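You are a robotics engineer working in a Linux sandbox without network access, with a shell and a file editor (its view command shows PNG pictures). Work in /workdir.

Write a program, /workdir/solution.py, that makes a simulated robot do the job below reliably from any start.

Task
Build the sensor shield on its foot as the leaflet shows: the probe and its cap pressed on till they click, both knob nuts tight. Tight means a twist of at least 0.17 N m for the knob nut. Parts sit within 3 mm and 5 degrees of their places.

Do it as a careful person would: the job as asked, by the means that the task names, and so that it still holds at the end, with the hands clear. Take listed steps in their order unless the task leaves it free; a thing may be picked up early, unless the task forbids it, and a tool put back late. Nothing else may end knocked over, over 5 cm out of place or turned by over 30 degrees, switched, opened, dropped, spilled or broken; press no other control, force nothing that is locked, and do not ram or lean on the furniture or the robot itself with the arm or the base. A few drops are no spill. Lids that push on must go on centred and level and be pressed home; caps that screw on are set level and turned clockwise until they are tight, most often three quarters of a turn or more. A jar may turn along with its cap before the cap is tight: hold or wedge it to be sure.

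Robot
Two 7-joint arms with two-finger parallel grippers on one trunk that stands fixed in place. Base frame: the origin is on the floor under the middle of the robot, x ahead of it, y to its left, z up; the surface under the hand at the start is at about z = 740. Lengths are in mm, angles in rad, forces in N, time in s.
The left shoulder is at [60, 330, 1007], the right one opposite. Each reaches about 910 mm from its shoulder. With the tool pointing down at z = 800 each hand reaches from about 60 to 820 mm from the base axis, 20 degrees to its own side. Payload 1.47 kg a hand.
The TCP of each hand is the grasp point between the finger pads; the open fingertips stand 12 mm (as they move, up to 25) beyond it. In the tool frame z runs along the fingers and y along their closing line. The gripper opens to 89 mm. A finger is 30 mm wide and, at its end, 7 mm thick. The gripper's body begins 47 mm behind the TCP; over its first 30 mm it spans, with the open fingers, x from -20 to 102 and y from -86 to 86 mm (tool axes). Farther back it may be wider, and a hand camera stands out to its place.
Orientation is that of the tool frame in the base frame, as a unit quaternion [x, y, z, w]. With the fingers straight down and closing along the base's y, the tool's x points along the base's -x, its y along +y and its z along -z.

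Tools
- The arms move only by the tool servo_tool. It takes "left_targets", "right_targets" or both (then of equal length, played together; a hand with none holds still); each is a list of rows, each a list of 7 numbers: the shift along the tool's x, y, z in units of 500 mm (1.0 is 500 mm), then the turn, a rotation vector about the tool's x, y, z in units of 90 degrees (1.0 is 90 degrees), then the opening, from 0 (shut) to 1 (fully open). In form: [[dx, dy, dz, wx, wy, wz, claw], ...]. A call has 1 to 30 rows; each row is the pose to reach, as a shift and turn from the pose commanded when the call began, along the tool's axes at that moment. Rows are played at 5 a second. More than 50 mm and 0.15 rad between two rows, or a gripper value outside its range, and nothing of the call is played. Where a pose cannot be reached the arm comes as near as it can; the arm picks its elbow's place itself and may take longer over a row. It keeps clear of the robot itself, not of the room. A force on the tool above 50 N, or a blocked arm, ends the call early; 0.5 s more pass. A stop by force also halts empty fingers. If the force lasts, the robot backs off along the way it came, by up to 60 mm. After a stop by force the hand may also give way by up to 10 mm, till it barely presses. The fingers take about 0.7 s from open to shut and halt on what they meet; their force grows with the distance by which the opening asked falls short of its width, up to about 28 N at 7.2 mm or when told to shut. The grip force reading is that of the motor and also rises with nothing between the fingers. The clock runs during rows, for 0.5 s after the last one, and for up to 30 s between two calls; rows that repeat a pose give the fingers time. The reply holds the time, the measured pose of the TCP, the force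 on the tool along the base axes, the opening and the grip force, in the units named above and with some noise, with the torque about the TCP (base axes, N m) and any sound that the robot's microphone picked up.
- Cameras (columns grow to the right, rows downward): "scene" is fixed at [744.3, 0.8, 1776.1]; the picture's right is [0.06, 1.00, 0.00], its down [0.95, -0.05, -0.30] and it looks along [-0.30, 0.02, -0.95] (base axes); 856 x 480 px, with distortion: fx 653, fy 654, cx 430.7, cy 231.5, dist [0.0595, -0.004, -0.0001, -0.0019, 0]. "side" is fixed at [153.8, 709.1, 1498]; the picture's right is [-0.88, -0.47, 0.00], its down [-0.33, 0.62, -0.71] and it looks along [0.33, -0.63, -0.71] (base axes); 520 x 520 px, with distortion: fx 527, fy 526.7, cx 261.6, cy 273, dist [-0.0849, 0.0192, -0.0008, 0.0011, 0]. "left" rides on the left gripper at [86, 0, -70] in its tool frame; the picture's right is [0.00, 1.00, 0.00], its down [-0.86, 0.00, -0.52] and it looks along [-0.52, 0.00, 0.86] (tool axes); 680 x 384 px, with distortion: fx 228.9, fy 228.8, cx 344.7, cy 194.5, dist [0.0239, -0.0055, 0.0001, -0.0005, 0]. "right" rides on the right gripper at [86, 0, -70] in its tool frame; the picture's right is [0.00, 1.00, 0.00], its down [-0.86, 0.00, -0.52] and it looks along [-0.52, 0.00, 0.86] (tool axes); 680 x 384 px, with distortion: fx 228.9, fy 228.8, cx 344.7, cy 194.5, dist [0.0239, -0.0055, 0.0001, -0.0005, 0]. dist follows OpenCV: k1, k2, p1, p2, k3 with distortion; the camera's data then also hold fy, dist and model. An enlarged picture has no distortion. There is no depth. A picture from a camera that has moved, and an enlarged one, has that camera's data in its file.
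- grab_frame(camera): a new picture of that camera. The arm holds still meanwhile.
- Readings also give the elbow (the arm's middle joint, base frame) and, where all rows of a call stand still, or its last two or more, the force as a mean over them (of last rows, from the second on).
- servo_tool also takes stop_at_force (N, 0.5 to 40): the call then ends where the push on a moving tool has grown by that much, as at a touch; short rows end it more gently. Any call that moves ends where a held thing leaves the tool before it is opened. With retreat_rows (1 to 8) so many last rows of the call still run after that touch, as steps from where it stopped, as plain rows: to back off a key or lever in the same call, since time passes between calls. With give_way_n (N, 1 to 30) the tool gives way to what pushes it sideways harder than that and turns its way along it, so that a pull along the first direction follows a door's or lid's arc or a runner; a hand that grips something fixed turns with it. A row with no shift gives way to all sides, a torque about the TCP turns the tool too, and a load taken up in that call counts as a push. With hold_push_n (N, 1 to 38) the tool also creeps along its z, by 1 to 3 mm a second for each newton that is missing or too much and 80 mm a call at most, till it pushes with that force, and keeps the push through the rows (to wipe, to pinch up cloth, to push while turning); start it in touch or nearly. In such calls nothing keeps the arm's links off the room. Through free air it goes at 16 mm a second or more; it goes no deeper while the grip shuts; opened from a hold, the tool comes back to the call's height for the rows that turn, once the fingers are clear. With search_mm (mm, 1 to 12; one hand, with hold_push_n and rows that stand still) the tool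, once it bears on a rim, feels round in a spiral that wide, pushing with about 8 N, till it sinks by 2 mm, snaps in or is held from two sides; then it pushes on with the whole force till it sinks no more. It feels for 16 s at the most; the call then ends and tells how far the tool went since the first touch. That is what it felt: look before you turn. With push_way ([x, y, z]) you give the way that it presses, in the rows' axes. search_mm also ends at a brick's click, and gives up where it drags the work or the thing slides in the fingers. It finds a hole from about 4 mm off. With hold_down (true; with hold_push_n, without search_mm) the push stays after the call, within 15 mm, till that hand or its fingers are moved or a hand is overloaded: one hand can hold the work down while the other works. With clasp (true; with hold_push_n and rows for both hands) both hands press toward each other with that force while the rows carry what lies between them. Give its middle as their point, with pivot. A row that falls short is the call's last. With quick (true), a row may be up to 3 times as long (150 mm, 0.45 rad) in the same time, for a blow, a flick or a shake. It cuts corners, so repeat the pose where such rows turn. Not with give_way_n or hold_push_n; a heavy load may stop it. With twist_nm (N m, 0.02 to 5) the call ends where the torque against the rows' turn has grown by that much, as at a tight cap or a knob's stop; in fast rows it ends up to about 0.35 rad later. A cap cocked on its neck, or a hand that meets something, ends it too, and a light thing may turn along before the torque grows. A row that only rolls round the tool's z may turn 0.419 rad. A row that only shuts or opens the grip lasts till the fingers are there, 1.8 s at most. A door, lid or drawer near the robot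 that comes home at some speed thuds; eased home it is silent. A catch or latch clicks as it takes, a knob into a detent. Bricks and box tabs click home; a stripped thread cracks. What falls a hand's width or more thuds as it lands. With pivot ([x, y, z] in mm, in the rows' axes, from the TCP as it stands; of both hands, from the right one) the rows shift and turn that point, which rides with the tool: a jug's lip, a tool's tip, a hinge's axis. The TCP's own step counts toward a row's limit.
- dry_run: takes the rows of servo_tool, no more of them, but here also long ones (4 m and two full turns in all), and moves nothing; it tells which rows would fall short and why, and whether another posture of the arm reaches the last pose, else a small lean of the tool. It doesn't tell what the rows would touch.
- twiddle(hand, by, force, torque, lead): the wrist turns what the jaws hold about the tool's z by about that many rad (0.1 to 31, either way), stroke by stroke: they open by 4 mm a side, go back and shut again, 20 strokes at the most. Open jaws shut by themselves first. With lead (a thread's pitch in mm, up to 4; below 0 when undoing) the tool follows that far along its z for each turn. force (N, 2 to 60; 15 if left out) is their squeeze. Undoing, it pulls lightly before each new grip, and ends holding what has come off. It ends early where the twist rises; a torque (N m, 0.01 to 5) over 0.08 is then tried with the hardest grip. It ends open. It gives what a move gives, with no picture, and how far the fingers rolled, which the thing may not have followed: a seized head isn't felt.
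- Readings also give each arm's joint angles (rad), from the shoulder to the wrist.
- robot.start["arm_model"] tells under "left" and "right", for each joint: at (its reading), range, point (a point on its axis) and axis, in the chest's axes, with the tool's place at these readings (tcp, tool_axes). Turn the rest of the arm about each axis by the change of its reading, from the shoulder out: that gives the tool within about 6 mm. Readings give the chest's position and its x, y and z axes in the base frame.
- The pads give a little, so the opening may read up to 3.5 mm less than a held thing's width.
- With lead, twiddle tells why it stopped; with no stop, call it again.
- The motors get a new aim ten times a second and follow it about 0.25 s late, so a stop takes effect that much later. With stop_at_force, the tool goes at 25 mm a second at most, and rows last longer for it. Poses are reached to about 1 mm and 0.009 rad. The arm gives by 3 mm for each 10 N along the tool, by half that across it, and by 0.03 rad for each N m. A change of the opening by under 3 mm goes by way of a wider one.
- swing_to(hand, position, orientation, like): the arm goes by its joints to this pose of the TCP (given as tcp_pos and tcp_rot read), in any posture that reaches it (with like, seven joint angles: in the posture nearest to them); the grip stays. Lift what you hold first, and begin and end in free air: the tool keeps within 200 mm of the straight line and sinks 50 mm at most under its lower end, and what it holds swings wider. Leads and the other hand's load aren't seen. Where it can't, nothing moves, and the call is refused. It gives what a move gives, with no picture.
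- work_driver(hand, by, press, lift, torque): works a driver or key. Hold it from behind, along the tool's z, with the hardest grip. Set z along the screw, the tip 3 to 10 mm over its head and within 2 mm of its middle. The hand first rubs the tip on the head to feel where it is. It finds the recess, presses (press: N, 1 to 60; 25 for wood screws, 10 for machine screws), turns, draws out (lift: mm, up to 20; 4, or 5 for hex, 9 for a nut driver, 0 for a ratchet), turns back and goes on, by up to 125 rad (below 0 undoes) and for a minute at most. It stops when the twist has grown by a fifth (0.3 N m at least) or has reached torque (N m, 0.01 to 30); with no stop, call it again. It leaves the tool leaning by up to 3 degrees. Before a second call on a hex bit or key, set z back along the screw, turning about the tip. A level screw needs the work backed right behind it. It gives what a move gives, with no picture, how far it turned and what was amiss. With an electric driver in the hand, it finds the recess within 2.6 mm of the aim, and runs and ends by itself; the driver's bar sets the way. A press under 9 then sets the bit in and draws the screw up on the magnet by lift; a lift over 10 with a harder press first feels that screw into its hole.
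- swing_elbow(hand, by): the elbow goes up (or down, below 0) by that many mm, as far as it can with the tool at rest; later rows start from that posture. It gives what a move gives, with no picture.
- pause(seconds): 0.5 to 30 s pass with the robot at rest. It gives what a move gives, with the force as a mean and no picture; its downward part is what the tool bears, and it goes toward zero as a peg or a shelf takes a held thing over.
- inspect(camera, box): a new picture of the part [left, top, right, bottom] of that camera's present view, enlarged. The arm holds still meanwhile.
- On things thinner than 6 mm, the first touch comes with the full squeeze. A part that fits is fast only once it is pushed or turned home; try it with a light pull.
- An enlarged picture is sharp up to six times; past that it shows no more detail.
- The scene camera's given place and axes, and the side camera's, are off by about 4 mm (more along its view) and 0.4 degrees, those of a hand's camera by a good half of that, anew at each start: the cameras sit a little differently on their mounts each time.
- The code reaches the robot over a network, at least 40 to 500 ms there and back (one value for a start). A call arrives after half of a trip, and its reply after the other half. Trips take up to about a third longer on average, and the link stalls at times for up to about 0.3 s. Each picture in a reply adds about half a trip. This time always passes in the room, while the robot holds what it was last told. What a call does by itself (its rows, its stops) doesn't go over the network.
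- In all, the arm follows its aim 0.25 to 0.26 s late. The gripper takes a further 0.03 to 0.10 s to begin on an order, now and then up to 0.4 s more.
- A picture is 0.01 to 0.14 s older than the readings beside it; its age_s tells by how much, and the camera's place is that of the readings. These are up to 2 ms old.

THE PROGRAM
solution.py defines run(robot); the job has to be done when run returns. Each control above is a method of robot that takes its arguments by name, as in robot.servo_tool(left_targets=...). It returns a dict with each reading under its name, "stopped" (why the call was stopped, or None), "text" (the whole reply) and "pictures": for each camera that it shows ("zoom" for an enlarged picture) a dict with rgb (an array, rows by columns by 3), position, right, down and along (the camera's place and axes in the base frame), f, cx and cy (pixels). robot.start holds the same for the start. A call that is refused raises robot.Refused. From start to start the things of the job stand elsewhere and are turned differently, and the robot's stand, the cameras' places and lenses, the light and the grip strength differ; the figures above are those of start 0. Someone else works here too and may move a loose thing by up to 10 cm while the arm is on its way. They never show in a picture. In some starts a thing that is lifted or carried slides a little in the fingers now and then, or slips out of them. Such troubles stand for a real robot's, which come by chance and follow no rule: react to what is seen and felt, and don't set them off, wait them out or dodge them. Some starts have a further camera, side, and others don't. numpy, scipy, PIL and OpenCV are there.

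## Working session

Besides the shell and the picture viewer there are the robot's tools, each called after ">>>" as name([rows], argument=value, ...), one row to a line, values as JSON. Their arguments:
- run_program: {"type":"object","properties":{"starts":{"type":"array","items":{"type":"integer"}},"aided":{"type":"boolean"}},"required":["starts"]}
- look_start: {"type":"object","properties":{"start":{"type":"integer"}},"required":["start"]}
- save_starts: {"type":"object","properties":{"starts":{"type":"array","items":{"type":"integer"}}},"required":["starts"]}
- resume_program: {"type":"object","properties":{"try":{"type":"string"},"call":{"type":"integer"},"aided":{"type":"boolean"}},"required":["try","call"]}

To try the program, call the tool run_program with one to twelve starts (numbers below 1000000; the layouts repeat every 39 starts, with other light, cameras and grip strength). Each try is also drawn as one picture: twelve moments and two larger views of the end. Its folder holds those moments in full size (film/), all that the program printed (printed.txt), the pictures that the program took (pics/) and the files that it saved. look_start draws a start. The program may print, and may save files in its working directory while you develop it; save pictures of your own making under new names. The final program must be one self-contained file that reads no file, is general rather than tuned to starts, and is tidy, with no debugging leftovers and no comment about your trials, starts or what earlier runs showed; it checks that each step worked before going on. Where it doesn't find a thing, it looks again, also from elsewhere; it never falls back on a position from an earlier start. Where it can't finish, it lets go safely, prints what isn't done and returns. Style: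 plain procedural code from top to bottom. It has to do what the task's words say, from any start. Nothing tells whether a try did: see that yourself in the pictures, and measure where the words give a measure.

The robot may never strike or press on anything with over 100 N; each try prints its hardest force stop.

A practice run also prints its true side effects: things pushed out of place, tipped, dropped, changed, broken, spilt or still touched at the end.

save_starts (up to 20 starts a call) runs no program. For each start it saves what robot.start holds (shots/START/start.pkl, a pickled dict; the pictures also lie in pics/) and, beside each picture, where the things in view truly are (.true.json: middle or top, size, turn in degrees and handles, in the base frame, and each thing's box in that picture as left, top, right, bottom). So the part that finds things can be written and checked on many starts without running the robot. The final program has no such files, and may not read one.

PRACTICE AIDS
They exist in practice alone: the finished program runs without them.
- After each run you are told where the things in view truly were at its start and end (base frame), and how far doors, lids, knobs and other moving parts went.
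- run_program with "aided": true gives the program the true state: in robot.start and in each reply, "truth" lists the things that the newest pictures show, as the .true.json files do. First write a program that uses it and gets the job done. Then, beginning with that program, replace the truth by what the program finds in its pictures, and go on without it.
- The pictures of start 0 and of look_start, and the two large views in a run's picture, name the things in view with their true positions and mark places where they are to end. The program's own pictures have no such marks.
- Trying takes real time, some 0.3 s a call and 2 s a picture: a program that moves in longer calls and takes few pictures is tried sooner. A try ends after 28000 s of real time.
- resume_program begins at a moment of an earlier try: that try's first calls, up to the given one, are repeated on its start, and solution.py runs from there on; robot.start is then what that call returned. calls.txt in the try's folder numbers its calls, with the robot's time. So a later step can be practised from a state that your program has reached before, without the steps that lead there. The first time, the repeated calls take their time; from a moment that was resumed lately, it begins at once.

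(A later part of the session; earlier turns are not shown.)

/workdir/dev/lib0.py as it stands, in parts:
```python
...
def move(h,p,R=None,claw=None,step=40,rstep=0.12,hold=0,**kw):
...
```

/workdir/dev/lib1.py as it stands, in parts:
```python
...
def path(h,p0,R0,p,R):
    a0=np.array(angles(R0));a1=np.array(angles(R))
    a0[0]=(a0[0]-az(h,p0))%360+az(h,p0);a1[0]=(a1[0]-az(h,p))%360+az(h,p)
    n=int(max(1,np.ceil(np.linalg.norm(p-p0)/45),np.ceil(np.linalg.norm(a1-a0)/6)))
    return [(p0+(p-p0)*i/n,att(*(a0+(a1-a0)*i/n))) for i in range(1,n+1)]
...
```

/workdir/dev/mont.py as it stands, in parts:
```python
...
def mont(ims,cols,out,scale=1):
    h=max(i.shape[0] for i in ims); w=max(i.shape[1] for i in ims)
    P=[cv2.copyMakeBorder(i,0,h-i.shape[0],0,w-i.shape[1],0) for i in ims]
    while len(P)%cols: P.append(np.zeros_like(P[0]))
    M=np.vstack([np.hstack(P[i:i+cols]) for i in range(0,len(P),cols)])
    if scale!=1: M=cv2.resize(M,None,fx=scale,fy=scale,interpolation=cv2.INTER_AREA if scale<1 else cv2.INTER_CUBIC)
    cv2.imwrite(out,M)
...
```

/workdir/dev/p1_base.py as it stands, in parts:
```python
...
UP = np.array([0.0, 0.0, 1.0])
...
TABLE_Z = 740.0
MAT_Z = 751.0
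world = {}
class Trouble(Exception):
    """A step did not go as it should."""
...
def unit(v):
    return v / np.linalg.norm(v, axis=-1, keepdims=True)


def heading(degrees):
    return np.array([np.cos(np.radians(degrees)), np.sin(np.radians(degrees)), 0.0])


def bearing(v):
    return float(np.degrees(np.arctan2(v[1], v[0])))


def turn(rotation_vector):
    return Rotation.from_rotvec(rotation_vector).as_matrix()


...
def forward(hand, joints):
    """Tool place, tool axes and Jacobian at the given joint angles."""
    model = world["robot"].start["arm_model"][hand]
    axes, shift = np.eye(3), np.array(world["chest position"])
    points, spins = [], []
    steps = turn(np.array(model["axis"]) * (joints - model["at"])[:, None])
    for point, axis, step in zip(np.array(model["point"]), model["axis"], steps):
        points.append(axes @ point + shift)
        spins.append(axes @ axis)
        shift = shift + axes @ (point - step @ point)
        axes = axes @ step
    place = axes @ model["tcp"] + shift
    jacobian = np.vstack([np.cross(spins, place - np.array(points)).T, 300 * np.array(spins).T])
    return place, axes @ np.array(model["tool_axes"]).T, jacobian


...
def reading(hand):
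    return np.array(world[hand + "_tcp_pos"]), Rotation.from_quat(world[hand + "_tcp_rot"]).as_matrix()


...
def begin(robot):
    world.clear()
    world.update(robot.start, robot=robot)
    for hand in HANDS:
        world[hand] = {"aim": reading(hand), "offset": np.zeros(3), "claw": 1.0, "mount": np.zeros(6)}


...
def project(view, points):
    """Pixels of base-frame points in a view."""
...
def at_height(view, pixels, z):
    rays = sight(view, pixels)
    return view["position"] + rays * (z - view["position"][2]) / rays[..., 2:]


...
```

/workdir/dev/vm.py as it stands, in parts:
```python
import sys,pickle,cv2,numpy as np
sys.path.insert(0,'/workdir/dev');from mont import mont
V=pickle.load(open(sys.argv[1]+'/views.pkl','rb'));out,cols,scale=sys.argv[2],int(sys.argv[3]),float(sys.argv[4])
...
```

View /tmp/a.png

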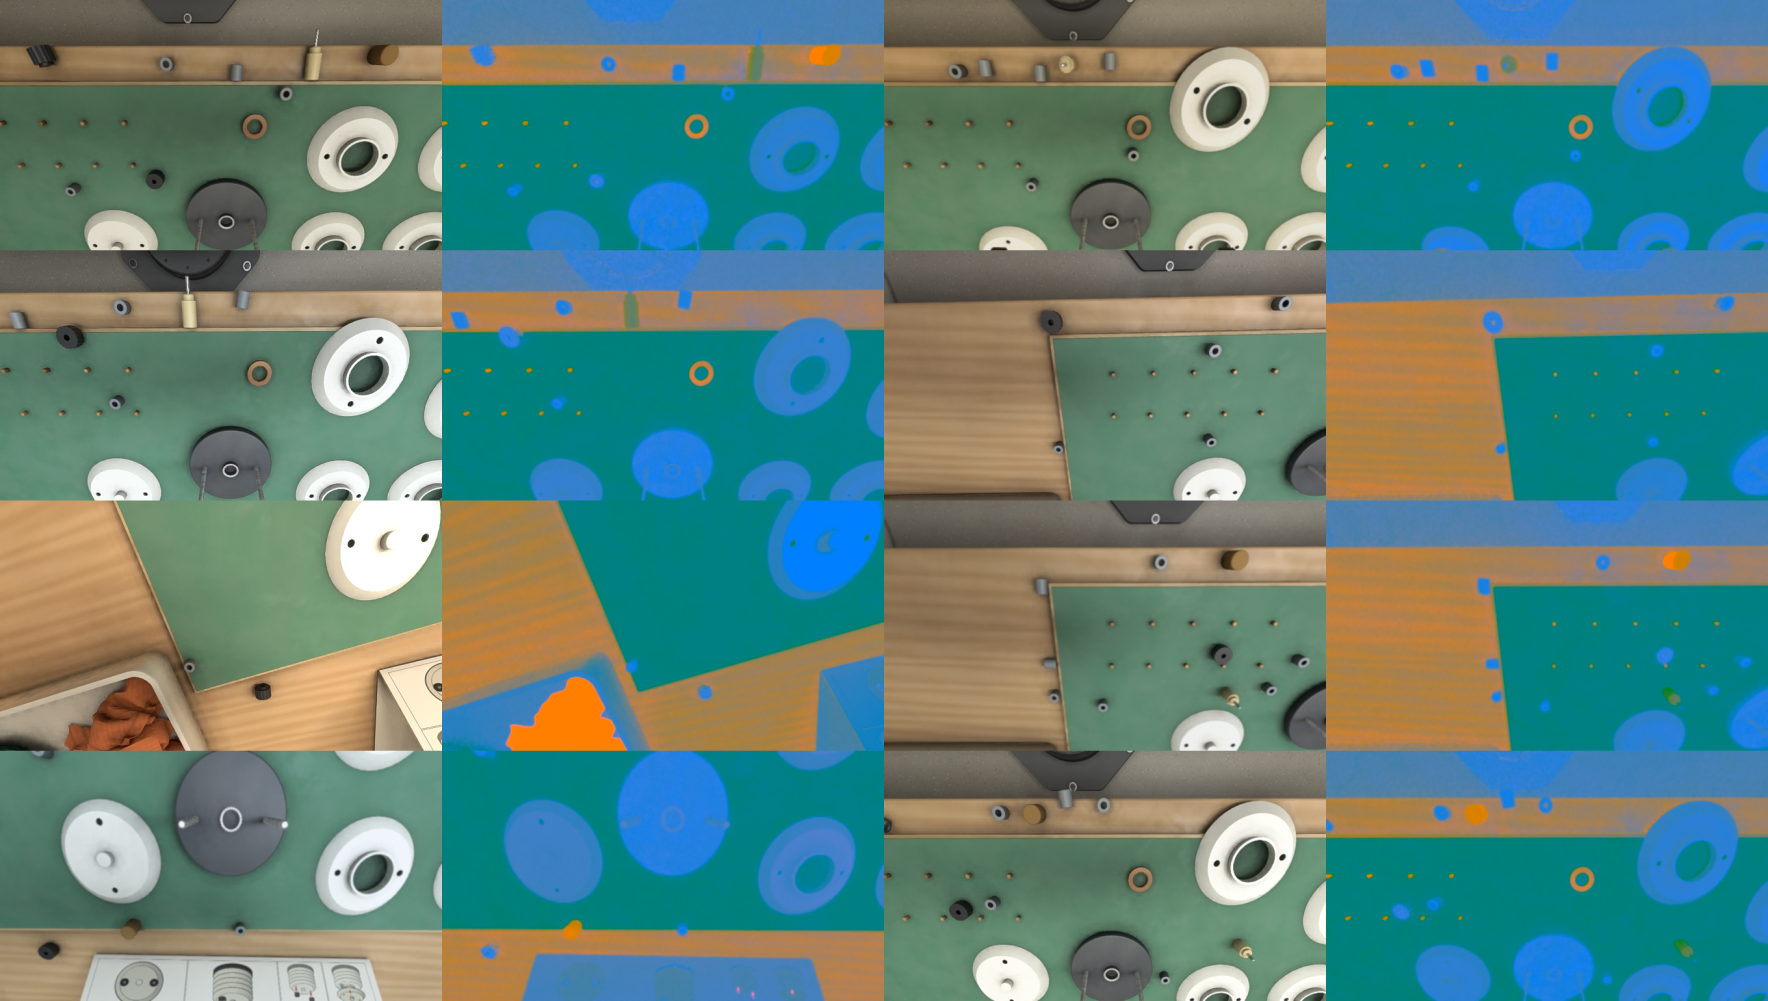

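```bash
cd /workdir; cat > dev/p2_see.py <<'EOF'


# ---------------------------------------------------------------- shapes

ROD_SPAN = 37.0
ROD_TOP = 118.0
HOLES = [(ROD_SPAN, 3.45), (-ROD_SPAN, 3.45)]

# Each part is round: (height, radius) corners of its profile, then further rims as (height, offset, radius).
SHAPES = {
    "spacer": ([(0, 7), (16, 7)], [(0, 0, 3.45), (16, 0, 3.45)]),
    "nut": ([(0, 8), (3.5, 8), (3.5, 11.6), (18, 11.6)], [(0, 0, 3.1), (18, 0, 3.1)]),
    "probe": ([(0, 8), (26, 8), (26, 5.5), (33.5, 5.5), (33.5, 1.6), (48, 1.6)], []),
    "cap": ([(0, 9.4), (27, 9.4)], [(0, 0, 6)]),
    "ring": ([(0, 58), (14, 47), (14, 24.7), (24, 24.7)], [(24, 0, 22.2)] + [(14, *hole) for hole in HOLES]),
    "roof": ([(0, 58), (13.5, 47), (13.5, 8), (26.5, 8)], [(13.5, *hole) for hole in HOLES]),
    "foot": ([(0, 60), (16, 60), (16, 11), (23, 11)], [(23, 0, 8.5)]),
    "socket": ([(16, 11), (23, 11)], [(23, 0, 8.5)]),
    "rod": ([(-20, 3), (-2, 3), (0, 2)], []),
}
LARGE = ("ring", "roof", "foot")


def length(kind):
    return max(height for height, _ in SHAPES[kind][0])


def radius(kind):
    return max(across for _, across in SHAPES[kind][0])


def standing(kind, base, yaw=0.0):
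    """A part by its base's middle and its axes: along its holes, across them, and from its base to its top."""
    return {"kind": kind, "base": np.array(base, float), "axes": turn(np.radians(yaw) * UP)}


def lying(kind, middle, yaw):
    axis = heading(yaw)
    return {"kind": kind, "base": middle - axis * length(kind) / 2,
            "axes": np.column_stack([-UP, np.cross(UP, axis), axis])}


def middle(part):
    return part["base"] + part["axes"][:, 2] * length(part["kind"]) / 2


def upright(part):
    return part["axes"][2, 2] > 0.7


def moved(part, move):
    """The part shifted, and turned about its middle."""
    spin = turn(move[3:])
    return dict(part, base=middle(part) + move[:3] + spin @ (part["base"] - middle(part)), axes=spin @ part["axes"])


def outline(part, eye):
    """Points on the edges of a part that show from a place, and the edges' directions there."""
    corners, rims = SHAPES[part["kind"]]
    eye = (eye - part["base"]) @ part["axes"]
    points, along = [], []
    for height, offset, across in [(height, 0, across) for height, across in corners if height > -20] + rims:
        angles = np.linspace(0, 2 * np.pi, int(np.clip(4 * across, 16, 56)), endpoint=False)
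        points.append(np.column_stack([offset + across * np.cos(angles), across * np.sin(angles), height + 0 * angles]))
        along.append(np.column_stack([-np.sin(angles), np.cos(angles), 0 * angles]))
    for (low, across), (high, across_high) in zip(corners, corners[1:]):
        if across == across_high and np.hypot(*eye[:2]) > 1.2 * across:
            heights = np.arange(low + 0.5, high, 1.5)
            for side in (1, -1):
                angle = np.arctan2(eye[1], eye[0]) + side * np.arccos(across / np.hypot(*eye[:2]))
                points.append([[across * np.cos(angle), across * np.sin(angle), height] for height in heights])
                along.append(np.tile(UP, (len(heights), 1)))
    points, along = np.vstack(points), np.vstack(along)
    way = points + unit(eye - points) * np.array([0.7, 1.5, 3, 6, 10, 16, 25])[:, None, None]
    solid = np.interp(way[..., 2], *np.transpose(corners), left=0, right=0)
    shown = (np.hypot(way[..., 0], way[..., 1]) > solid - 0.1).all(0)
    return part["base"] + points[shown] @ part["axes"].T, along[shown] @ part["axes"].T


# ---------------------------------------------------------------- matching shapes to pictures

def sample(image, pixels):
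    """Values of an image at pixels given in rows and columns of any number; zero outside it."""
    flat = np.clip(pixels.reshape(-1, 2), -9, 9999).astype(np.float32)
    padded = np.vstack([flat, np.zeros((-len(flat) % 1024, 2), np.float32)]).reshape(-1, 1024, 2)
    values = cv2.remap(image, padded, None, cv2.INTER_LINEAR)
    return values.reshape((-1,) + image.shape[2:])[:len(flat)].reshape(pixels.shape[:-1] + image.shape[2:])


def in_sight(view, points):
    pixels = project(view, points)
    return ((pixels > 1) & (pixels < np.array(view["rgb"].shape[1::-1]) - 2)).all(-1)


def pixel_size(view, point):
    return float((point - view["position"]) @ view["axes"][:, 2] / view["f"])


def edge_field(view, level):
    """The direction of the picture's edges (as a doubled angle), whatever their contrast, blurred by level."""
    fields = view["picture"].setdefault("edges", {})
    if 0 not in fields:
        tone = cv2.GaussianBlur(np.log(view["rgb"].astype(np.float32) + 12), (0, 0), 1.0)
        tone = tone @ np.array([[0.33, 1.5, 0], [0.34, -1.5, -1.5], [0.33, 0, 1.5]], np.float32)
        across, down = cv2.Sobel(tone, -1, 1, 0) / 8, cv2.Sobel(tone, -1, 0, 1) / 8
        peak = cv2.dilate((across ** 2 + down ** 2).sum(-1), np.ones((5, 5), np.uint8)) + 0.015 ** 2
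        fields[0] = np.dstack([(across ** 2 - down ** 2).sum(-1), 2 * (across * down).sum(-1)]) / peak[..., None]
    if level not in fields:
        fields[level] = cv2.GaussianBlur(fields[0], (0, 0), 2 ** (level / 2) * 0.6)
    return fields[level]


def agreement(view, part, moves, level=0):
    """How well the part's edges lie on the picture's, from -1 to 1, after each of some small moves."""
    points, along = outline(part, view["position"])
    shown = in_sight(view, points)
    if shown.mean() < 0.5:
        return np.zeros(len(moves))
    points, along = points[shown], along[shown]
    x, y = unit(project(view, points + 0.1 * along) - project(view, points) + 1e-9).T
    places = (points - middle(part)) @ turn(moves[:, 3:]).transpose(0, 2, 1) + middle(part) + moves[:, None, :3]
    field = sample(edge_field(view, level), project(view, places))
    return (field[..., 0] * (y * y - x * x) - field[..., 1] * 2 * x * y).mean(-1)


def fit(view, part, freedoms, finest=0.4, pull=0.0):
    """Move a part, by up to each of the given moves either way, to where it agrees best with a view."""
    freedoms = np.array(freedoms, float)
    count = {1: 15, 2: 7, 3: 4}.get(len(freedoms), 2)
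    grid = np.stack(np.meshgrid(*[np.arange(-count, count + 1) / count] * len(freedoms)), -1).reshape(-1, len(freedoms))
    sweep = np.linalg.norm(freedoms[:, :3], axis=1) + np.linalg.norm(freedoms[:, 3:], axis=1) * radius(part["kind"])
    spacing = sweep.max() / count / pixel_size(view, middle(part))
    total = np.zeros(len(freedoms))
    while True:
        level = int(np.clip(np.round(2 * np.log2(spacing)), 0, 8))
        scores = agreement(view, part, grid @ freedoms, level)
        best = np.argmax(scores - pull * abs(scores.max()) * ((total + grid) ** 2).sum(1))
        part, total = moved(part, grid[best] @ freedoms), total + grid[best]
        if spacing < finest and level == 0:
            return dict(part, score=float(scores[best]))
        grid, spacing = grid * 0.4, spacing * 0.4


def level_moves(reach, twist=0.0):
    """The freedoms of a part that rests on a level surface."""
    return [[reach, 0, 0, 0, 0, 0], [0, reach, 0, 0, 0, 0]] + [[0, 0, 0, 0, 0, np.radians(twist)]] * (twist > 0)


# ---------------------------------------------------------------- colours

def green(rgb):
    rgb = rgb + 4.0
    return (rgb[..., 1] > 1.1 * rgb[..., 0]) & (rgb[..., 1] > 1.04 * rgb[..., 2])


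def materials(view):
    """Masks of the materials in a view, told apart by their colour against the mat's in the same camera."""
    if "materials" not in view["picture"]:
        tone = np.log((cv2.GaussianBlur(view["rgb"].astype(np.float32), (0, 0), 1.2) + 4) / world[view["hand"]]["mat colour"])
        red, blue = tone[..., 0] - tone[..., 1] - 0.30, tone[..., 2] - tone[..., 1] - 0.18
        warm, pink, light = 0.66 * red - 0.75 * blue, 0.75 * red + 0.66 * blue, tone.mean(-1)
        mat = (pink < -0.22) & (warm < 0.12)
        grey = ~mat & (warm < 0.15)
        brown = warm > 0.48
        beige = ~(mat | grey | brown) & (pink < -0.05)
        masks = {"mat": mat, "wood": ~(mat | grey | brown | beige), "beige": beige, "brown": brown,
                 "grey": grey | (light < -0.9) & ~mat, "dark": light < -0.45, "white": grey & (light > 0.2)}
        view["picture"]["materials"] = {name: mask.astype(np.float32) for name, mask in masks.items()}
    return view["picture"]["materials"]


def silhouette(view, part, grown=0.0):
    """A mask of the pixels that a part covers."""
    mask = np.zeros(view["rgb"].shape[:2], np.uint8)
    corners = SHAPES[part["kind"]][0]
    circle = np.array([heading(angle) for angle in range(0, 360, 12)])
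    for ends in zip(corners, corners[1:]):
        points = np.vstack([circle * (across + grown) + UP * (height + side * grown)
                            for (height, across), side in zip(ends, (-1, 1))])
        pixels = np.clip(project(view, part["base"] + points @ part["axes"].T), -3000, 3000)
        cv2.fillConvexPoly(mask, cv2.convexHull(pixels.round().astype(np.int32)), 1)
    return mask > 0


# ---------------------------------------------------------------- finding parts

MAP_CORNER = np.array([0.0, -800.0])
MAP_SIZE = (1100, 1600)
COLOURS = {"spacer": "grey", "nut": "grey", "probe": "beige", "cap": "brown", "ring": "white", "roof": "white", "foot": "grey"}


def cells(points):
    """Indices into the maps of the table, which have a cell for each mm."""
    index = np.clip(np.rint(points[..., :2] - MAP_CORNER), 0, np.array(MAP_SIZE) - 1).astype(int)
    return index[..., 0], index[..., 1]


def plane(z, step=1):
    x, y = np.mgrid[0:MAP_SIZE[0]:step, 0:MAP_SIZE[1]:step].astype(np.float32)
    return np.dstack([x + MAP_CORNER[0], y + MAP_CORNER[1], np.full_like(x, z)])


def surface(point):
    return MAT_Z if world["mat"][cells(point)] else TABLE_Z


def blobs(view, material, inner, outer, least):
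    """Places where a material fills a band of radii but not a wider band, seen from above."""
    points = plane(MAT_Z + 5, 2)
    pixels = project(view, points)
    shown = in_sight(view, points).astype(np.float32)
    mask = sample(materials(view)[material], pixels) * shown
    distance = 2 * np.hypot(*np.mgrid[-(outer[1] // 2):outer[1] // 2 + 1, -(outer[1] // 2):outer[1] // 2 + 1])
    shares = []
    for low, high in (inner, outer):
        band = ((distance >= low) & (distance <= high)).astype(np.float32)
        seen = cv2.filter2D(shown, -1, band / band.sum())
        shares.append(cv2.filter2D(mask, -1, band / band.sum()) / np.maximum(seen, 0.6))
    response = cv2.GaussianBlur(shares[0] - shares[1], (0, 0), 1.2)
    peaks = (response > least) & (response >= cv2.dilate(response, np.ones((inner[1] + 1,) * 2, np.uint8)))
    return pixels[peaks]


def resting(view, pixel, height):
    """The point on a pixel's ray that is a given height over the mat or the table."""
    point = at_height(view, pixel, MAT_Z + height)
    return at_height(view, pixel, surface(point) + height)


def rated(view, part):
    """The part with a rating of its edges, its colour and the bare ground round it."""
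    masks, inside = materials(view), silhouette(view, part, -0.5)
    around = silhouette(view, part, 5.0) & ~silhouette(view, part, 1.5)
    if not inside.any() or not around.any():
        return dict(part, rating=0.0)
    colour = masks[COLOURS[part["kind"]]][inside].mean()
    if part["kind"] == "nut":
        colour = min(colour, masks["dark"][inside].mean() + 0.3)
    bare = (masks["mat"] + masks["wood"])[around].mean()
    return dict(part, rating=float(part["score"] * min(1.0, colour + 0.2) * min(1.0, bare + 0.35)),
                grain=pixel_size(view, middle(part)) / in_sight(view, outline(part, view["position"])[0]).mean() ** 4)


def small_part(view, pixel, kind):
    """The best reading of a blob as a small part of one kind, standing or lying."""
    base = resting(view, pixel, length(kind) * 0.45) - UP * length(kind) * 0.45
    readings = [fit(view, standing(kind, base), level_moves(7))]
    centre, trials = resting(view, pixel, radius(kind)), []
    for yaw in range(0, 180 if kind == "spacer" else 360, 20):
        trials.append(fit(view, lying(kind, centre + heading(yaw) * 9 * (kind == "probe"), yaw), level_moves(5), 9.0))
    for trial in sorted(trials, key=lambda trial: -trial["score"])[:3]:
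        readings.append(fit(view, trial, level_moves(1.5, 14)))
    return max((rated(view, reading) for reading in readings), key=lambda reading: reading["rating"])


def large_part(view, pixel, kind):
    """The best reading of a blob as a ring, the roof or the foot, with the line of its holes."""
    part = fit(view, standing(kind, resting(view, pixel, 8) - UP * 8), level_moves(12))
    if kind != "foot":
        part = max((moved(part, np.r_[0, 0, 0, 0, 0, np.radians(yaw)]) for yaw in range(0, 180, 2)),
                   key=lambda trial: agreement(view, trial, np.zeros((1, 6)), 2)[0])
        part = fit(view, part, level_moves(1.5, 3))
    return rated(view, part)


def find_parts(view):
    """All the parts that show in a view."""
    found = [max((large_part(view, pixel, kind) for kind in LARGE), key=lambda part: part["rating"])
             for pixel in blobs(view, "grey", (30, 52), (64, 72), 0.5)]
    for material in ("grey", "beige", "brown"):
        for pixel in blobs(view, material, (0, 6), (17, 21), 0.35):
            found += [small_part(view, pixel, kind) for kind in SHAPES if COLOURS.get(kind) == material and kind not in LARGE]
    return distinct(sorted((part for part in found if part["rating"] > 0.2), key=lambda part: -part["rating"]))


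def overlap(part, other):
    apart = np.linalg.norm((middle(part) - middle(other))[:2])
    return apart < 0.8 * (radius(part["kind"]) + radius(other["kind"]))


def distinct(parts):
    """Of parts that take up the same place, the first."""
    kept = []
    for part in parts:
        if not any(overlap(part, other) for other in kept):
            kept.append(part)
    return kept


def map_mat(views):
    """Find the mat: its colour in each camera, and its outline."""
    points, mat = plane(MAT_Z), np.zeros(MAP_SIZE, bool)
    for view in views:
        mat |= green(sample(view["rgb"], project(view, points)))
    labels = ndimage.label(ndimage.binary_opening(mat, np.ones((9, 9))))[0]
    if labels.max() == 0:
        raise Trouble("the mat is not in sight")
    mat = labels == np.bincount(labels[labels > 0]).argmax()
    for hand in {view["hand"] for view in views}:
        colours = [sample(view["rgb"], project(view, points[mat][::50])) for view in views if view["hand"] == hand]
        colours = np.vstack(colours)
        world[hand]["mat colour"] = np.median(colours[green(colours)], axis=0).astype(np.float32) + 4
    centre, size, angle = cv2.minAreaRect(np.argwhere(mat.T).astype(np.float32))
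    corners = cv2.boxPoints((centre, (size[0] + 6, size[1] + 6), angle))
    world["mat"] = cv2.fillConvexPoly(np.zeros(MAP_SIZE, np.uint8), corners.round().astype(np.int32), 1) > 0
    world["mat limits"] = corners.min(0)[::-1] + MAP_CORNER, corners.max(0)[::-1] + MAP_CORNER
EOF
cat > dev/off.py <<'EOF'
# offline helpers
import pickle,glob,sys,json,types,time,os
for f in sorted(glob.glob('/workdir/dev/p[0-9]_*.py')): exec(compile(open(f).read(),f,'exec'))
sys.path.insert(0,'/workdir/dev');from mont import mont
np.set_printoptions(suppress=True,precision=2,linewidth=170)
def truth(s):
    T={}
    for f in glob.glob(f'/workdir/shots/{s%39}/pics/*.true.json'):
        for t in json.load(open(f))['things']: T[(t['name'],tuple(t['centre']))]=t
    return list(T.values())
def setup(s):
    rb=types.SimpleNamespace(start=pickle.load(open(f'/workdir/shots/{s%39}/start.pkl','rb')));begin(rb)
def draw(view,parts,scale=1,label=True):
    im=cv2.resize(np.ascontiguousarray(view['rgb'][...,::-1]),None,fx=scale,fy=scale,interpolation=cv2.INTER_CUBIC)
    for p in parts:
        uv=(project(view,outline(p,view['position'])[0])+.5)*scale-.5
        for u in uv: cv2.circle(im,(int(round(u[0]*4)),int(round(u[1]*4))),3,(0,0,255),-1,shift=2)
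        if label and len(uv): cv2.putText(im,f"{p['kind'][:3]}{'' if upright(p) else 'L'} {p.get('rating',p.get('score',0)):.2f}",(int(uv[:,0].mean())-25,int(uv[:,1].max())+14),0,.5,(255,255,0),1,cv2.LINE_AA)
    return im
EOF
cat > dev/t_find.py <<'EOF'
exec(open('/workdir/dev/off.py').read())
for s in map(int,sys.argv[1:]):
    setup(s);V=pickle.load(open(f'runs/010_start{s}/views.pkl','rb'));t=time.time();map_mat(V);print(s,world['mat limits'],time.time()-t)
    ims=[];al=[]
    for v in V:
        P=find_parts(v);al+=P;ims.append(draw(v,P,1.3))
    print('time',time.time()-t);mont(ims,2,f'/tmp/f{s}.png')
EOF
python3 dev/t_find.py 17
```

```text
17 (array([ 300., -281.]), array([618., 518.])) 1.1403679847717285
time 62.648985624313354
```

View /tmp/f17.png

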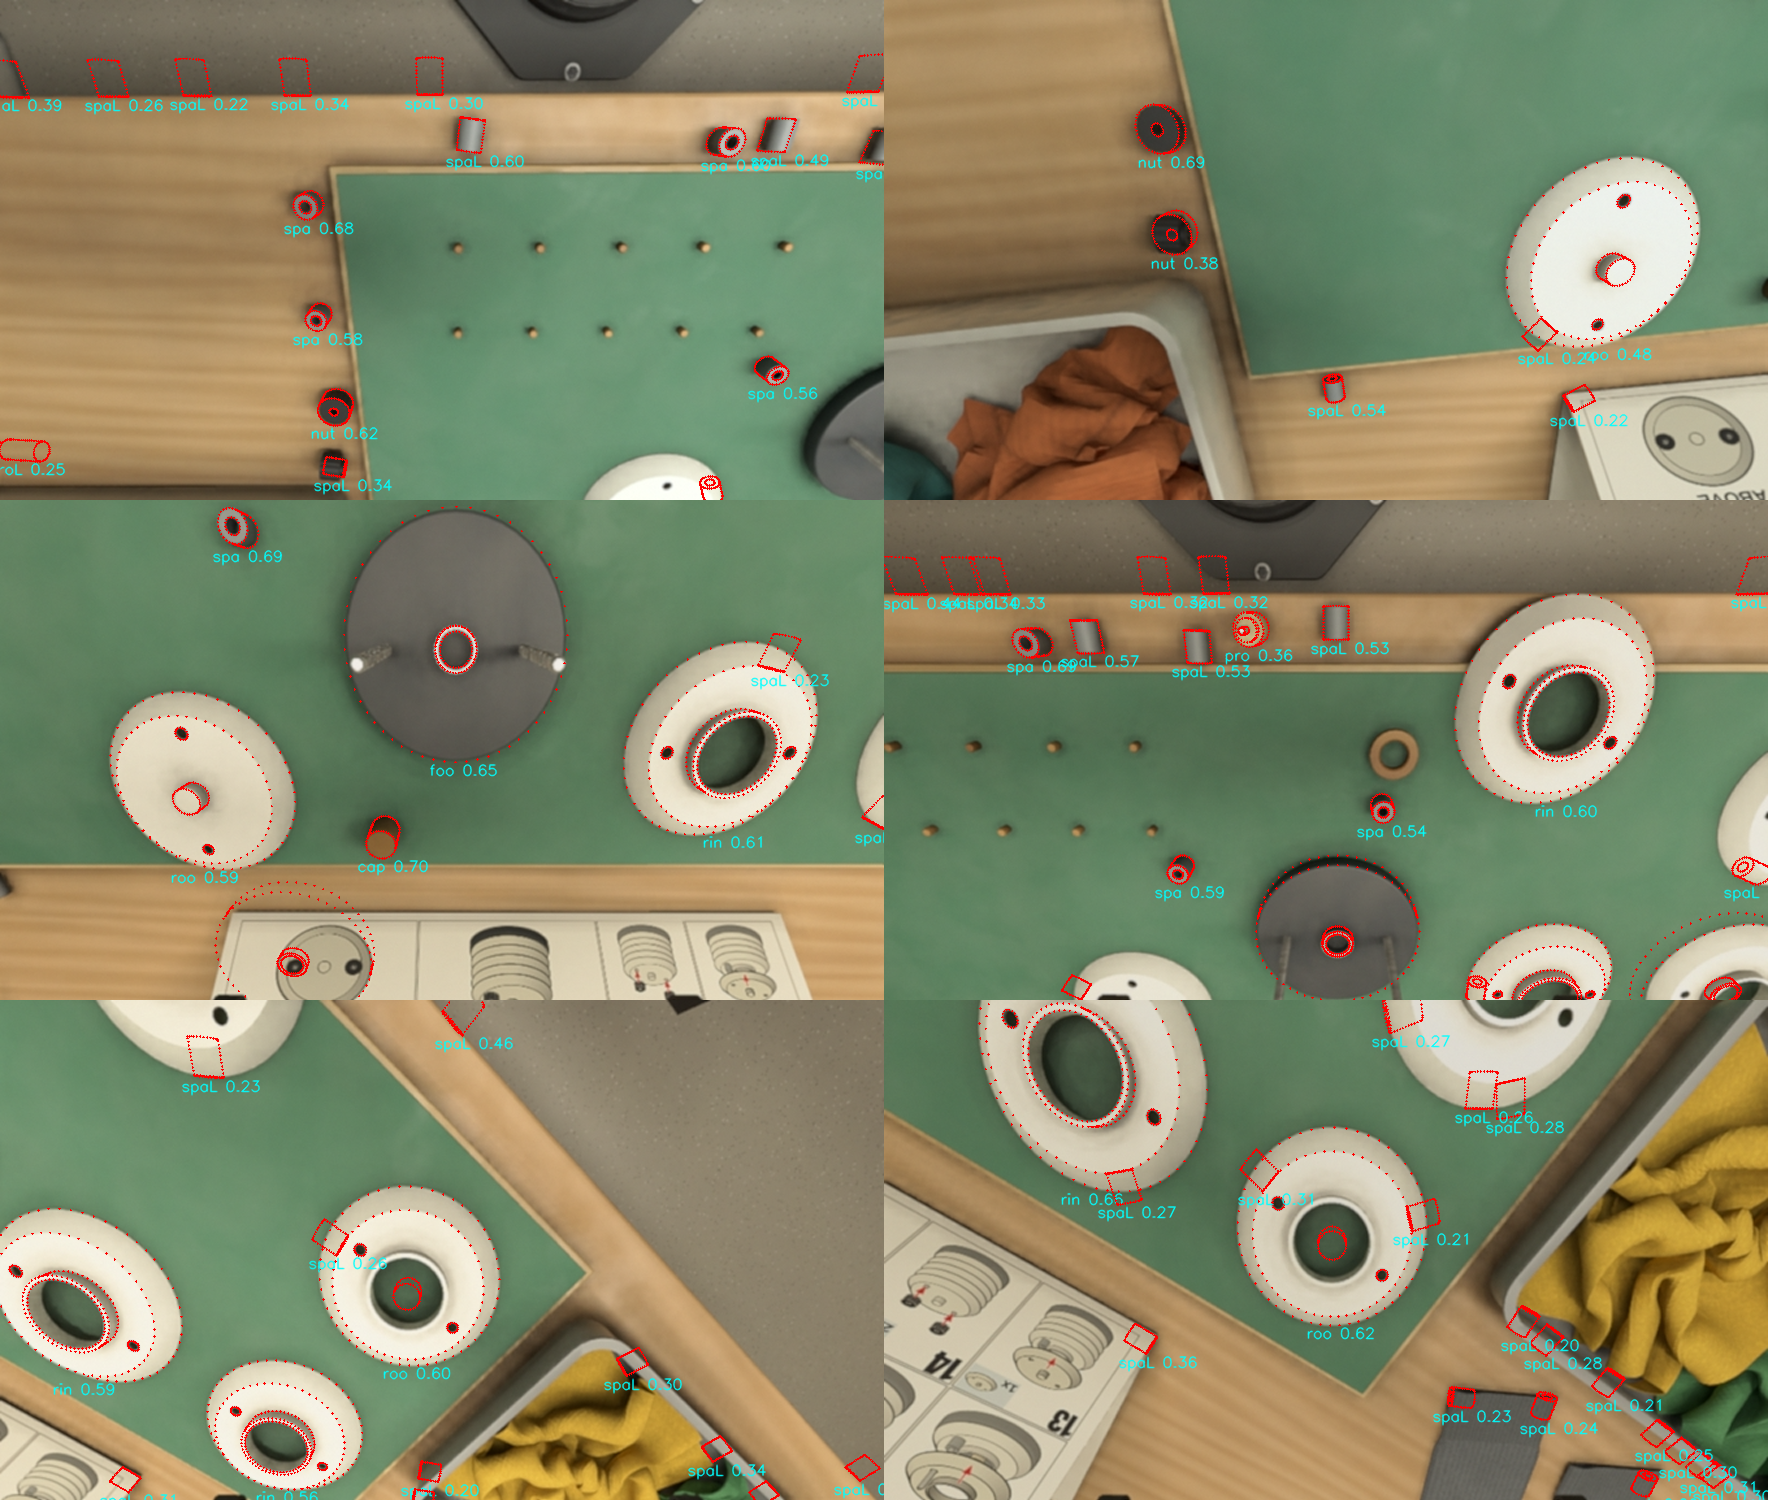

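```bash
cd /workdir; python3 - <<'EOF'
s=open('dev/p2_see.py').read()
def rep(a,b):
    global s
    assert s.count(a)==1,a
    s=s.replace(a,b)
rep('''    solid = np.interp(way[..., 2], *np.transpose(corners), left=0, right=0)
    shown = (np.hypot(way[..., 0], way[..., 1]) > solid - 0.1).all(0)
''','''    heights, radii = np.transpose(corners)
    solid = np.interp(way[..., 2], heights + np.linspace(-0.12, 0.12, len(corners)), radii, left=0, right=0)
    shown = (np.hypot(way[..., 0], way[..., 1]) > solid - 0.1).all(0)
''')
a=s.index('def agreement(');b=s.index('def level_moves')
s=s[:a]+'''def evidence(view, part, moves, level=0):
    """For points of a part's outline: how well the picture's edges run along it after each of some small
    moves (from -1 to 1), the share of the outline that each point stands for, and its pixel."""
    points, along = outline(part, view["position"])
    shown = in_sight(view, points)
    if shown.mean() < 0.5:
        return np.zeros((len(moves), 1)), np.ones(1), np.zeros((1, 2))
    points, along = points[shown], along[shown]
    pixels = project(view, points)
    steps = project(view, points + 0.1 * along) - pixels + 1e-9
    (x, y), shares = unit(steps).T, np.linalg.norm(steps, axis=1)
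    places = (points - middle(part)) @ turn(moves[:, 3:]).transpose(0, 2, 1) + middle(part) + moves[:, None, :3]
    field = sample(edge_field(view, level), project(view, places))
    return field[..., 0] * (y * y - x * x) - field[..., 1] * 2 * x * y, shares / shares.sum(), pixels


def fit(view, part, freedoms, rounds=9, pull=0.0):
    """Move a part, by up to each of the given moves either way, to where its edges agree best with a view."""
    freedoms = np.array(freedoms, float)
    count = {1: 15, 2: 5, 3: 4}.get(len(freedoms), 2)
    grid = np.stack(np.meshgrid(*[np.arange(-count, count + 1) / count] * len(freedoms)), -1).reshape(-1, len(freedoms))
    sweep = np.linalg.norm(freedoms[:, :3], axis=1) + np.linalg.norm(freedoms[:, 3:], axis=1) * radius(part["kind"])
    spacing = sweep.max() / count / max(pixel_size(view, middle(part)), 0.02)
    total = np.zeros(len(freedoms))
    for _ in range(rounds):
        level = int(np.clip(np.round(2 * np.log2(spacing)), 0, 8))
        values, shares, _ = evidence(view, part, grid @ freedoms, level)
        scores = values @ shares
        best = np.argmax(scores - pull * abs(scores.max()) * ((total + grid) ** 2).sum(1))
        part, total = moved(part, grid[best] @ freedoms), total + grid[best]
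        if spacing < 0.4:
            break
        grid, spacing = grid * 0.4, spacing * 0.4
    return dict(part, score=float(scores[best]))


'''+s[b:]
a=s.index('def rated(');b=s.index('def overlap')
s=s[:a]+'''def rated(view, part):
    """The part with a rating of how its edges show all round, and of its colour against that round it."""
    masks, inside = materials(view), silhouette(view, part, -0.7)
    around = silhouette(view, part, 3.5) & ~silhouette(view, part, 1.2)
    values, shares, pixels = evidence(view, part, np.zeros((1, 6)), 1)
    if not inside.any() or not around.any() or len(shares) < 10:
        return dict(part, rating=0.0)
    sector = np.digitize(np.arctan2(*(pixels - shares @ pixels).T), np.linspace(-np.pi, np.pi, 7)[1:-1])
    sectors = np.sort(np.bincount(sector, values[0] * shares, 6) / (np.bincount(sector, shares, 6) + 1e-3))
    colour = masks[COLOURS[part["kind"]]]
    rating = (values[0] @ shares + sectors[:2].mean()) / 2 * min(1.0, colour[inside].mean() + 0.25) * (1 - 0.6 * colour[around].mean())
    if part["kind"] == "nut":
        rating *= min(1.0, masks["dark"][inside].mean() + 0.4)
    if part["kind"] in LARGE:
        core = silhouette(view, dict(part, kind="socket", base=part["base"] - 8 * UP))
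        hollow = (masks["mat"] + masks["wood"])[core].sum() > 0.3 * core.sum()
        rating *= 1.0 if hollow == (part["kind"] == "ring") else 0.5
    whole = in_sight(view, outline(part, view["position"])[0]).mean()
    return dict(part, rating=float(rating * whole ** 0.5), grain=pixel_size(view, middle(part)) / whole ** 4)


def small_part(view, pixel, kind):
    """The best reading of a blob as a small part of one kind, standing or lying."""
    base = resting(view, pixel, length(kind) * 0.45) - UP * length(kind) * 0.45
    readings = [fit(view, standing(kind, base), level_moves(7))]
    centre = resting(view, pixel, radius(kind))
    trials = [fit(view, lying(kind, centre + heading(yaw) * 9 * (kind == "probe"), yaw), level_moves(5), 1)
              for yaw in range(0, 180 if kind == "spacer" else 360, 20)]
    for trial in sorted(trials, key=lambda trial: -trial["score"])[:2 if kind == "spacer" else 4]:
        readings.append(fit(view, trial, level_moves(2, 14)))
    return max((rated(view, reading) for reading in readings), key=lambda reading: reading["rating"])


def hole_line(view, part):
    """A ring or the roof turned about its axis to where its holes show."""
    turns = np.outer(np.radians(np.arange(-90, 90, 1.5)), np.r_[0, 0, 0, part["axes"][:, 2]])
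    values, shares, _ = evidence(view, dict(part, kind=part["kind"] + " holes"), turns, 2)
    return moved(part, turns[np.argmax(values @ shares)])


def large_part(view, pixel, kind):
    """The best reading of a blob as a ring, the roof or the foot."""
    part = fit(view, standing(kind, resting(view, pixel, 8) - UP * 8), level_moves(10))
    if kind != "foot":
        part = fit(view, hole_line(view, part), level_moves(1.5, 3))
    return rated(view, part)


def find_parts(view):
    """All the parts that show in a view."""
    found = [large_part(view, pixel, kind) for pixel in blobs(view, "grey", (30, 52), (64, 72), 0.45) for kind in LARGE]
    for material in ("grey", "beige", "brown"):
        for pixel in blobs(view, material, (0, 6), (17, 21), 0.42):
            found += [small_part(view, pixel, kind) for kind in COLOURS if COLOURS[kind] == material and kind not in LARGE]
    return distinct(sorted((part for part in found if part["rating"] > 0.13), key=lambda part: -part["rating"]))


'''+s[b:]
rep('''    "foot": ([(0, 60)''','''    "foot": ([(0, 60)''')
s=s.replace('''    turns = np.outer(np.radians(np.arange(-90, 90, 1.5)), np.r_[0, 0, 0, part["axes"][:, 2]])
    values, shares, _ = evidence(view, dict(part, kind=part["kind"] + " holes"), turns, 2)
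    return moved(part, turns[np.argmax(values @ shares)])
''','''    angles = np.radians(np.arange(0, 360))
    circle = np.column_stack([np.cos(angles), np.sin(angles), 0 * angles]) * ROD_SPAN + 13 * UP
    pixels = project(view, part["base"] + circle @ part["axes"].T)
    light = sample(view["rgb"].astype(np.float32), pixels).mean(-1)
    dip = np.maximum(ndimage.grey_closing(light, 25, mode="wrap") - light, 0)
    best = np.argmax(ndimage.gaussian_filter1d(dip[:180] + dip[180:], 3, mode="wrap"))
    return moved(part, np.r_[0, 0, 0, part["axes"][:, 2] * angles[best]])
''')
open('dev/p2_see.py','w').write(s)
EOF
cat > dev/t_find.py <<'EOF'
exec(open('/workdir/dev/off.py').read())
names={'shield spacer':'spacer','louvre ring':'ring','shield roof':'roof','temperature probe':'probe'}
for s in map(int,sys.argv[1:]):
    setup(s);V=pickle.load(open(f'runs/010_start{s}/views.pkl','rb'));t=time.time();map_mat(V)
    ims=[];al=[]
    for v in V:
        P=find_parts(v);al+=P;ims.append(draw(v,P,1.3))
    mont(ims,2,f'/tmp/f{s}.png')
    al=distinct(sorted(al,key=lambda p:-p['rating']));out=[];low=[]
    for T in truth(s):
        m=[p for p in al if np.linalg.norm((middle(p)-T['centre'])[:2])<8]
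        if not m: out.append(f"MISS {names[T['name']]} {T['centre']}");continue
        p=m[0];al=[q for q in al if q is not p];low.append(p['rating'])
        if p['kind']!=names[T['name']] or upright(p)!=(T['tilt']<45): out.append(f"WRONG {p['kind']} {upright(p)} {T['centre']}")
        elif not upright(p):
            e=(bearing(p['axes'][:,2])-T['yaw'])%180-90
            if abs(e)>8: out.append(f'yaw {e:.0f}')
        elif p['kind'] in LARGE:
            e=(bearing(p['axes'][:,0])-T['yaw']+90)%180-90
            if abs(e)>3: out.append(f'ryaw {e:.0f}')
    print(s,f'{time.time()-t:.0f}s',np.sort(low)[:3],out,' | '.join(f"{p['kind']}{'' if upright(p) else 'L'} {middle(p)[:2].round()} {p['rating']:.2f}" for p in al))
EOF
python3 dev/t_find.py 17 4 6 10 14 16 > /tmp/o1 & python3 dev/t_find.py 19 21 33 34 36 37 > /tmp/o2; wait; cat /tmp/o1 /tmp/o2
```

```text
17 31s [0.3  0.41 0.42] [] cap [588.  74.] 0.60 | nut [ 460. -299.] 0.55 | foot [479. 121.] 0.54 | nutL [ 515. -309.] 0.31 | capL [340. 572.] 0.18 | capL [346. 697.] 0.18 | capL [ 658. -349.] 0.16 | spacerL [ 615. -430.] 0.14 | spacerL [408. 606.] 0.14 | spacerL [404. 626.] 0.13
4 25s [0.22 0.39 0.39] [] foot [530. 121.] 0.50 | nut [ 337. -276.] 0.48 | nut [ 693. -134.] 0.48 | cap [325. 155.] 0.48 | capL [397. 692.] 0.16 | capL [ 706. -348.] 0.16 | capL [392. 570.] 0.16 | spacerL [664. 418.] 0.14
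6 24s [0.34 0.36 0.37] ['MISS spacer [272.0, 111.0, 748.0]'] foot [479. 120.] 0.56 | nut [387. -77.] 0.54 | cap [279.  35.] 0.53 | nut [596. -30.] 0.53 | capL [349. 697.] 0.17 | capL [ 655. -346.] 0.16 | capL [343. 573.] 0.15 | spacerL [412. 607.] 0.14 | capL [490. 620.] 0.13
10 21s [0.31 0.32 0.37] [] cap [ 551. -140.] 0.62 | nut [ 572. -396.] 0.49 | nut [717.  46.] 0.49 | foot [628.  22.] 0.43 | spacerL [ 410. -561.] 0.15 | spacerL [535. 625.] 0.13 | spacerL [ 765. -527.] 0.13
14 23s [0.28 0.28 0.3 ] [] foot [532. 118.] 0.56 | cap [327. 288.] 0.54 | nut [471.  22.] 0.52 | nutL [325. -82.] 0.20 | spacerL [ 664. -430.] 0.17 | capL [396. 571.] 0.17 | capL [401. 696.] 0.16 | spacerL [464. 606.] 0.16 | capL [ 707. -348.] 0.15 | spacerL [495. 570.] 0.14 | capL [534. 686.] 0.13
16 19s [0.22 0.23 0.27] [] cap [564. 161.] 0.58 | nut [ 640. -139.] 0.46 | foot [481. 170.] 0.40 | nutL [275. -20.] 0.31 | capL [340. 624.] 0.18 | spacerL [340. 360.] 0.18 | spacerL [503. 374.] 0.17 | nutL [345. 653.] 0.16 | capL [ 659. -296.] 0.15 | spacerL [439. 623.] 0.14
19 27s [0.32 0.37 0.39] [] cap [532. 129.] 0.56 | nut [262. -58.] 0.51 | foot [433. 123.] 0.51 | nut [ 593. -185.] 0.50 | capL [293. 577.] 0.18 | capL [ 607. -345.] 0.17 | capL [298. 701.] 0.17 | spacerL [361. 612.] 0.16 | spacerL [ 564. -425.] 0.16 | spacerL [269. 323.] 0.16 | spacerL [ 209. -453.] 0.13
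21 22s [0.31 0.35 0.41] [] foot [484. -31.] 0.53 | cap [ 613. -165.] 0.52 | nut [ 313. -198.] 0.50 | nut [ 655. -297.] 0.48 | spacerL [507. 486.] 0.20 | spacerL [ 616. -581.] 0.16
33 22s [0.32 0.37 0.42] [] cap [ 260. -118.] 0.59 | foot [430.  18.] 0.56 | nut [344. -23.] 0.51 | nutL [ 598. -282.] 0.41 | spacerL [340. 624.] 0.15 | spacer [466. 664.] 0.14 | spacerL [278. 668.] 0.13
34 20s [0.35 0.35 0.38] [] cap [435.  12.] 0.61 | foot [529.  70.] 0.54 | nut [ 690. -174.] 0.52 | nutL [ 457. -352.] 0.32 | capL [ 708. -393.] 0.18 | capL [399. 647.] 0.15 | capL [539. 569.] 0.13
36 22s [0.34 0.37 0.41] [] foot [533. 173.] 0.56 | cap [331. -18.] 0.53 | nut [434. -11.] 0.50 | nut [703. -83.] 0.47 | capL [395. 625.] 0.18 | capL [ 709. -294.] 0.17 | capL [401. 749.] 0.17 | capL [535. 741.] 0.15 | spacerL [ 666. -374.] 0.14
37 22s [0.31 0.37 0.4 ] [] cap [545.  96.] 0.60 | nut [592. -14.] 0.52 | nut [ 654. -270.] 0.51 | foot [629. 172.] 0.50 | capL [ 805. -298.] 0.18 | capL [496. 747.] 0.18 | spacerL [558. 657.] 0.16 | capL [491. 623.] 0.15 | spacerL [ 845. -294.] 0.15 | probeL [ 647. -504.] 0.13
```

```bash
cd /workdir; python3 - <<'EOF'
import cv2,numpy as np
def t(s,i):
    im=cv2.imread(f'/tmp/f{s}.png');h,w=im.shape[0]//3,im.shape[1]//2
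    return im[(i//2)*h:(i//2+1)*h,(i%2)*w:(i%2+1)*w]
cv2.imwrite('/tmp/a.png',np.vstack([np.hstack([t(6,3),t(14,3)]),np.hstack([t(16,3),t(4,3)])]))
EOF
```

```text
(no output)
```

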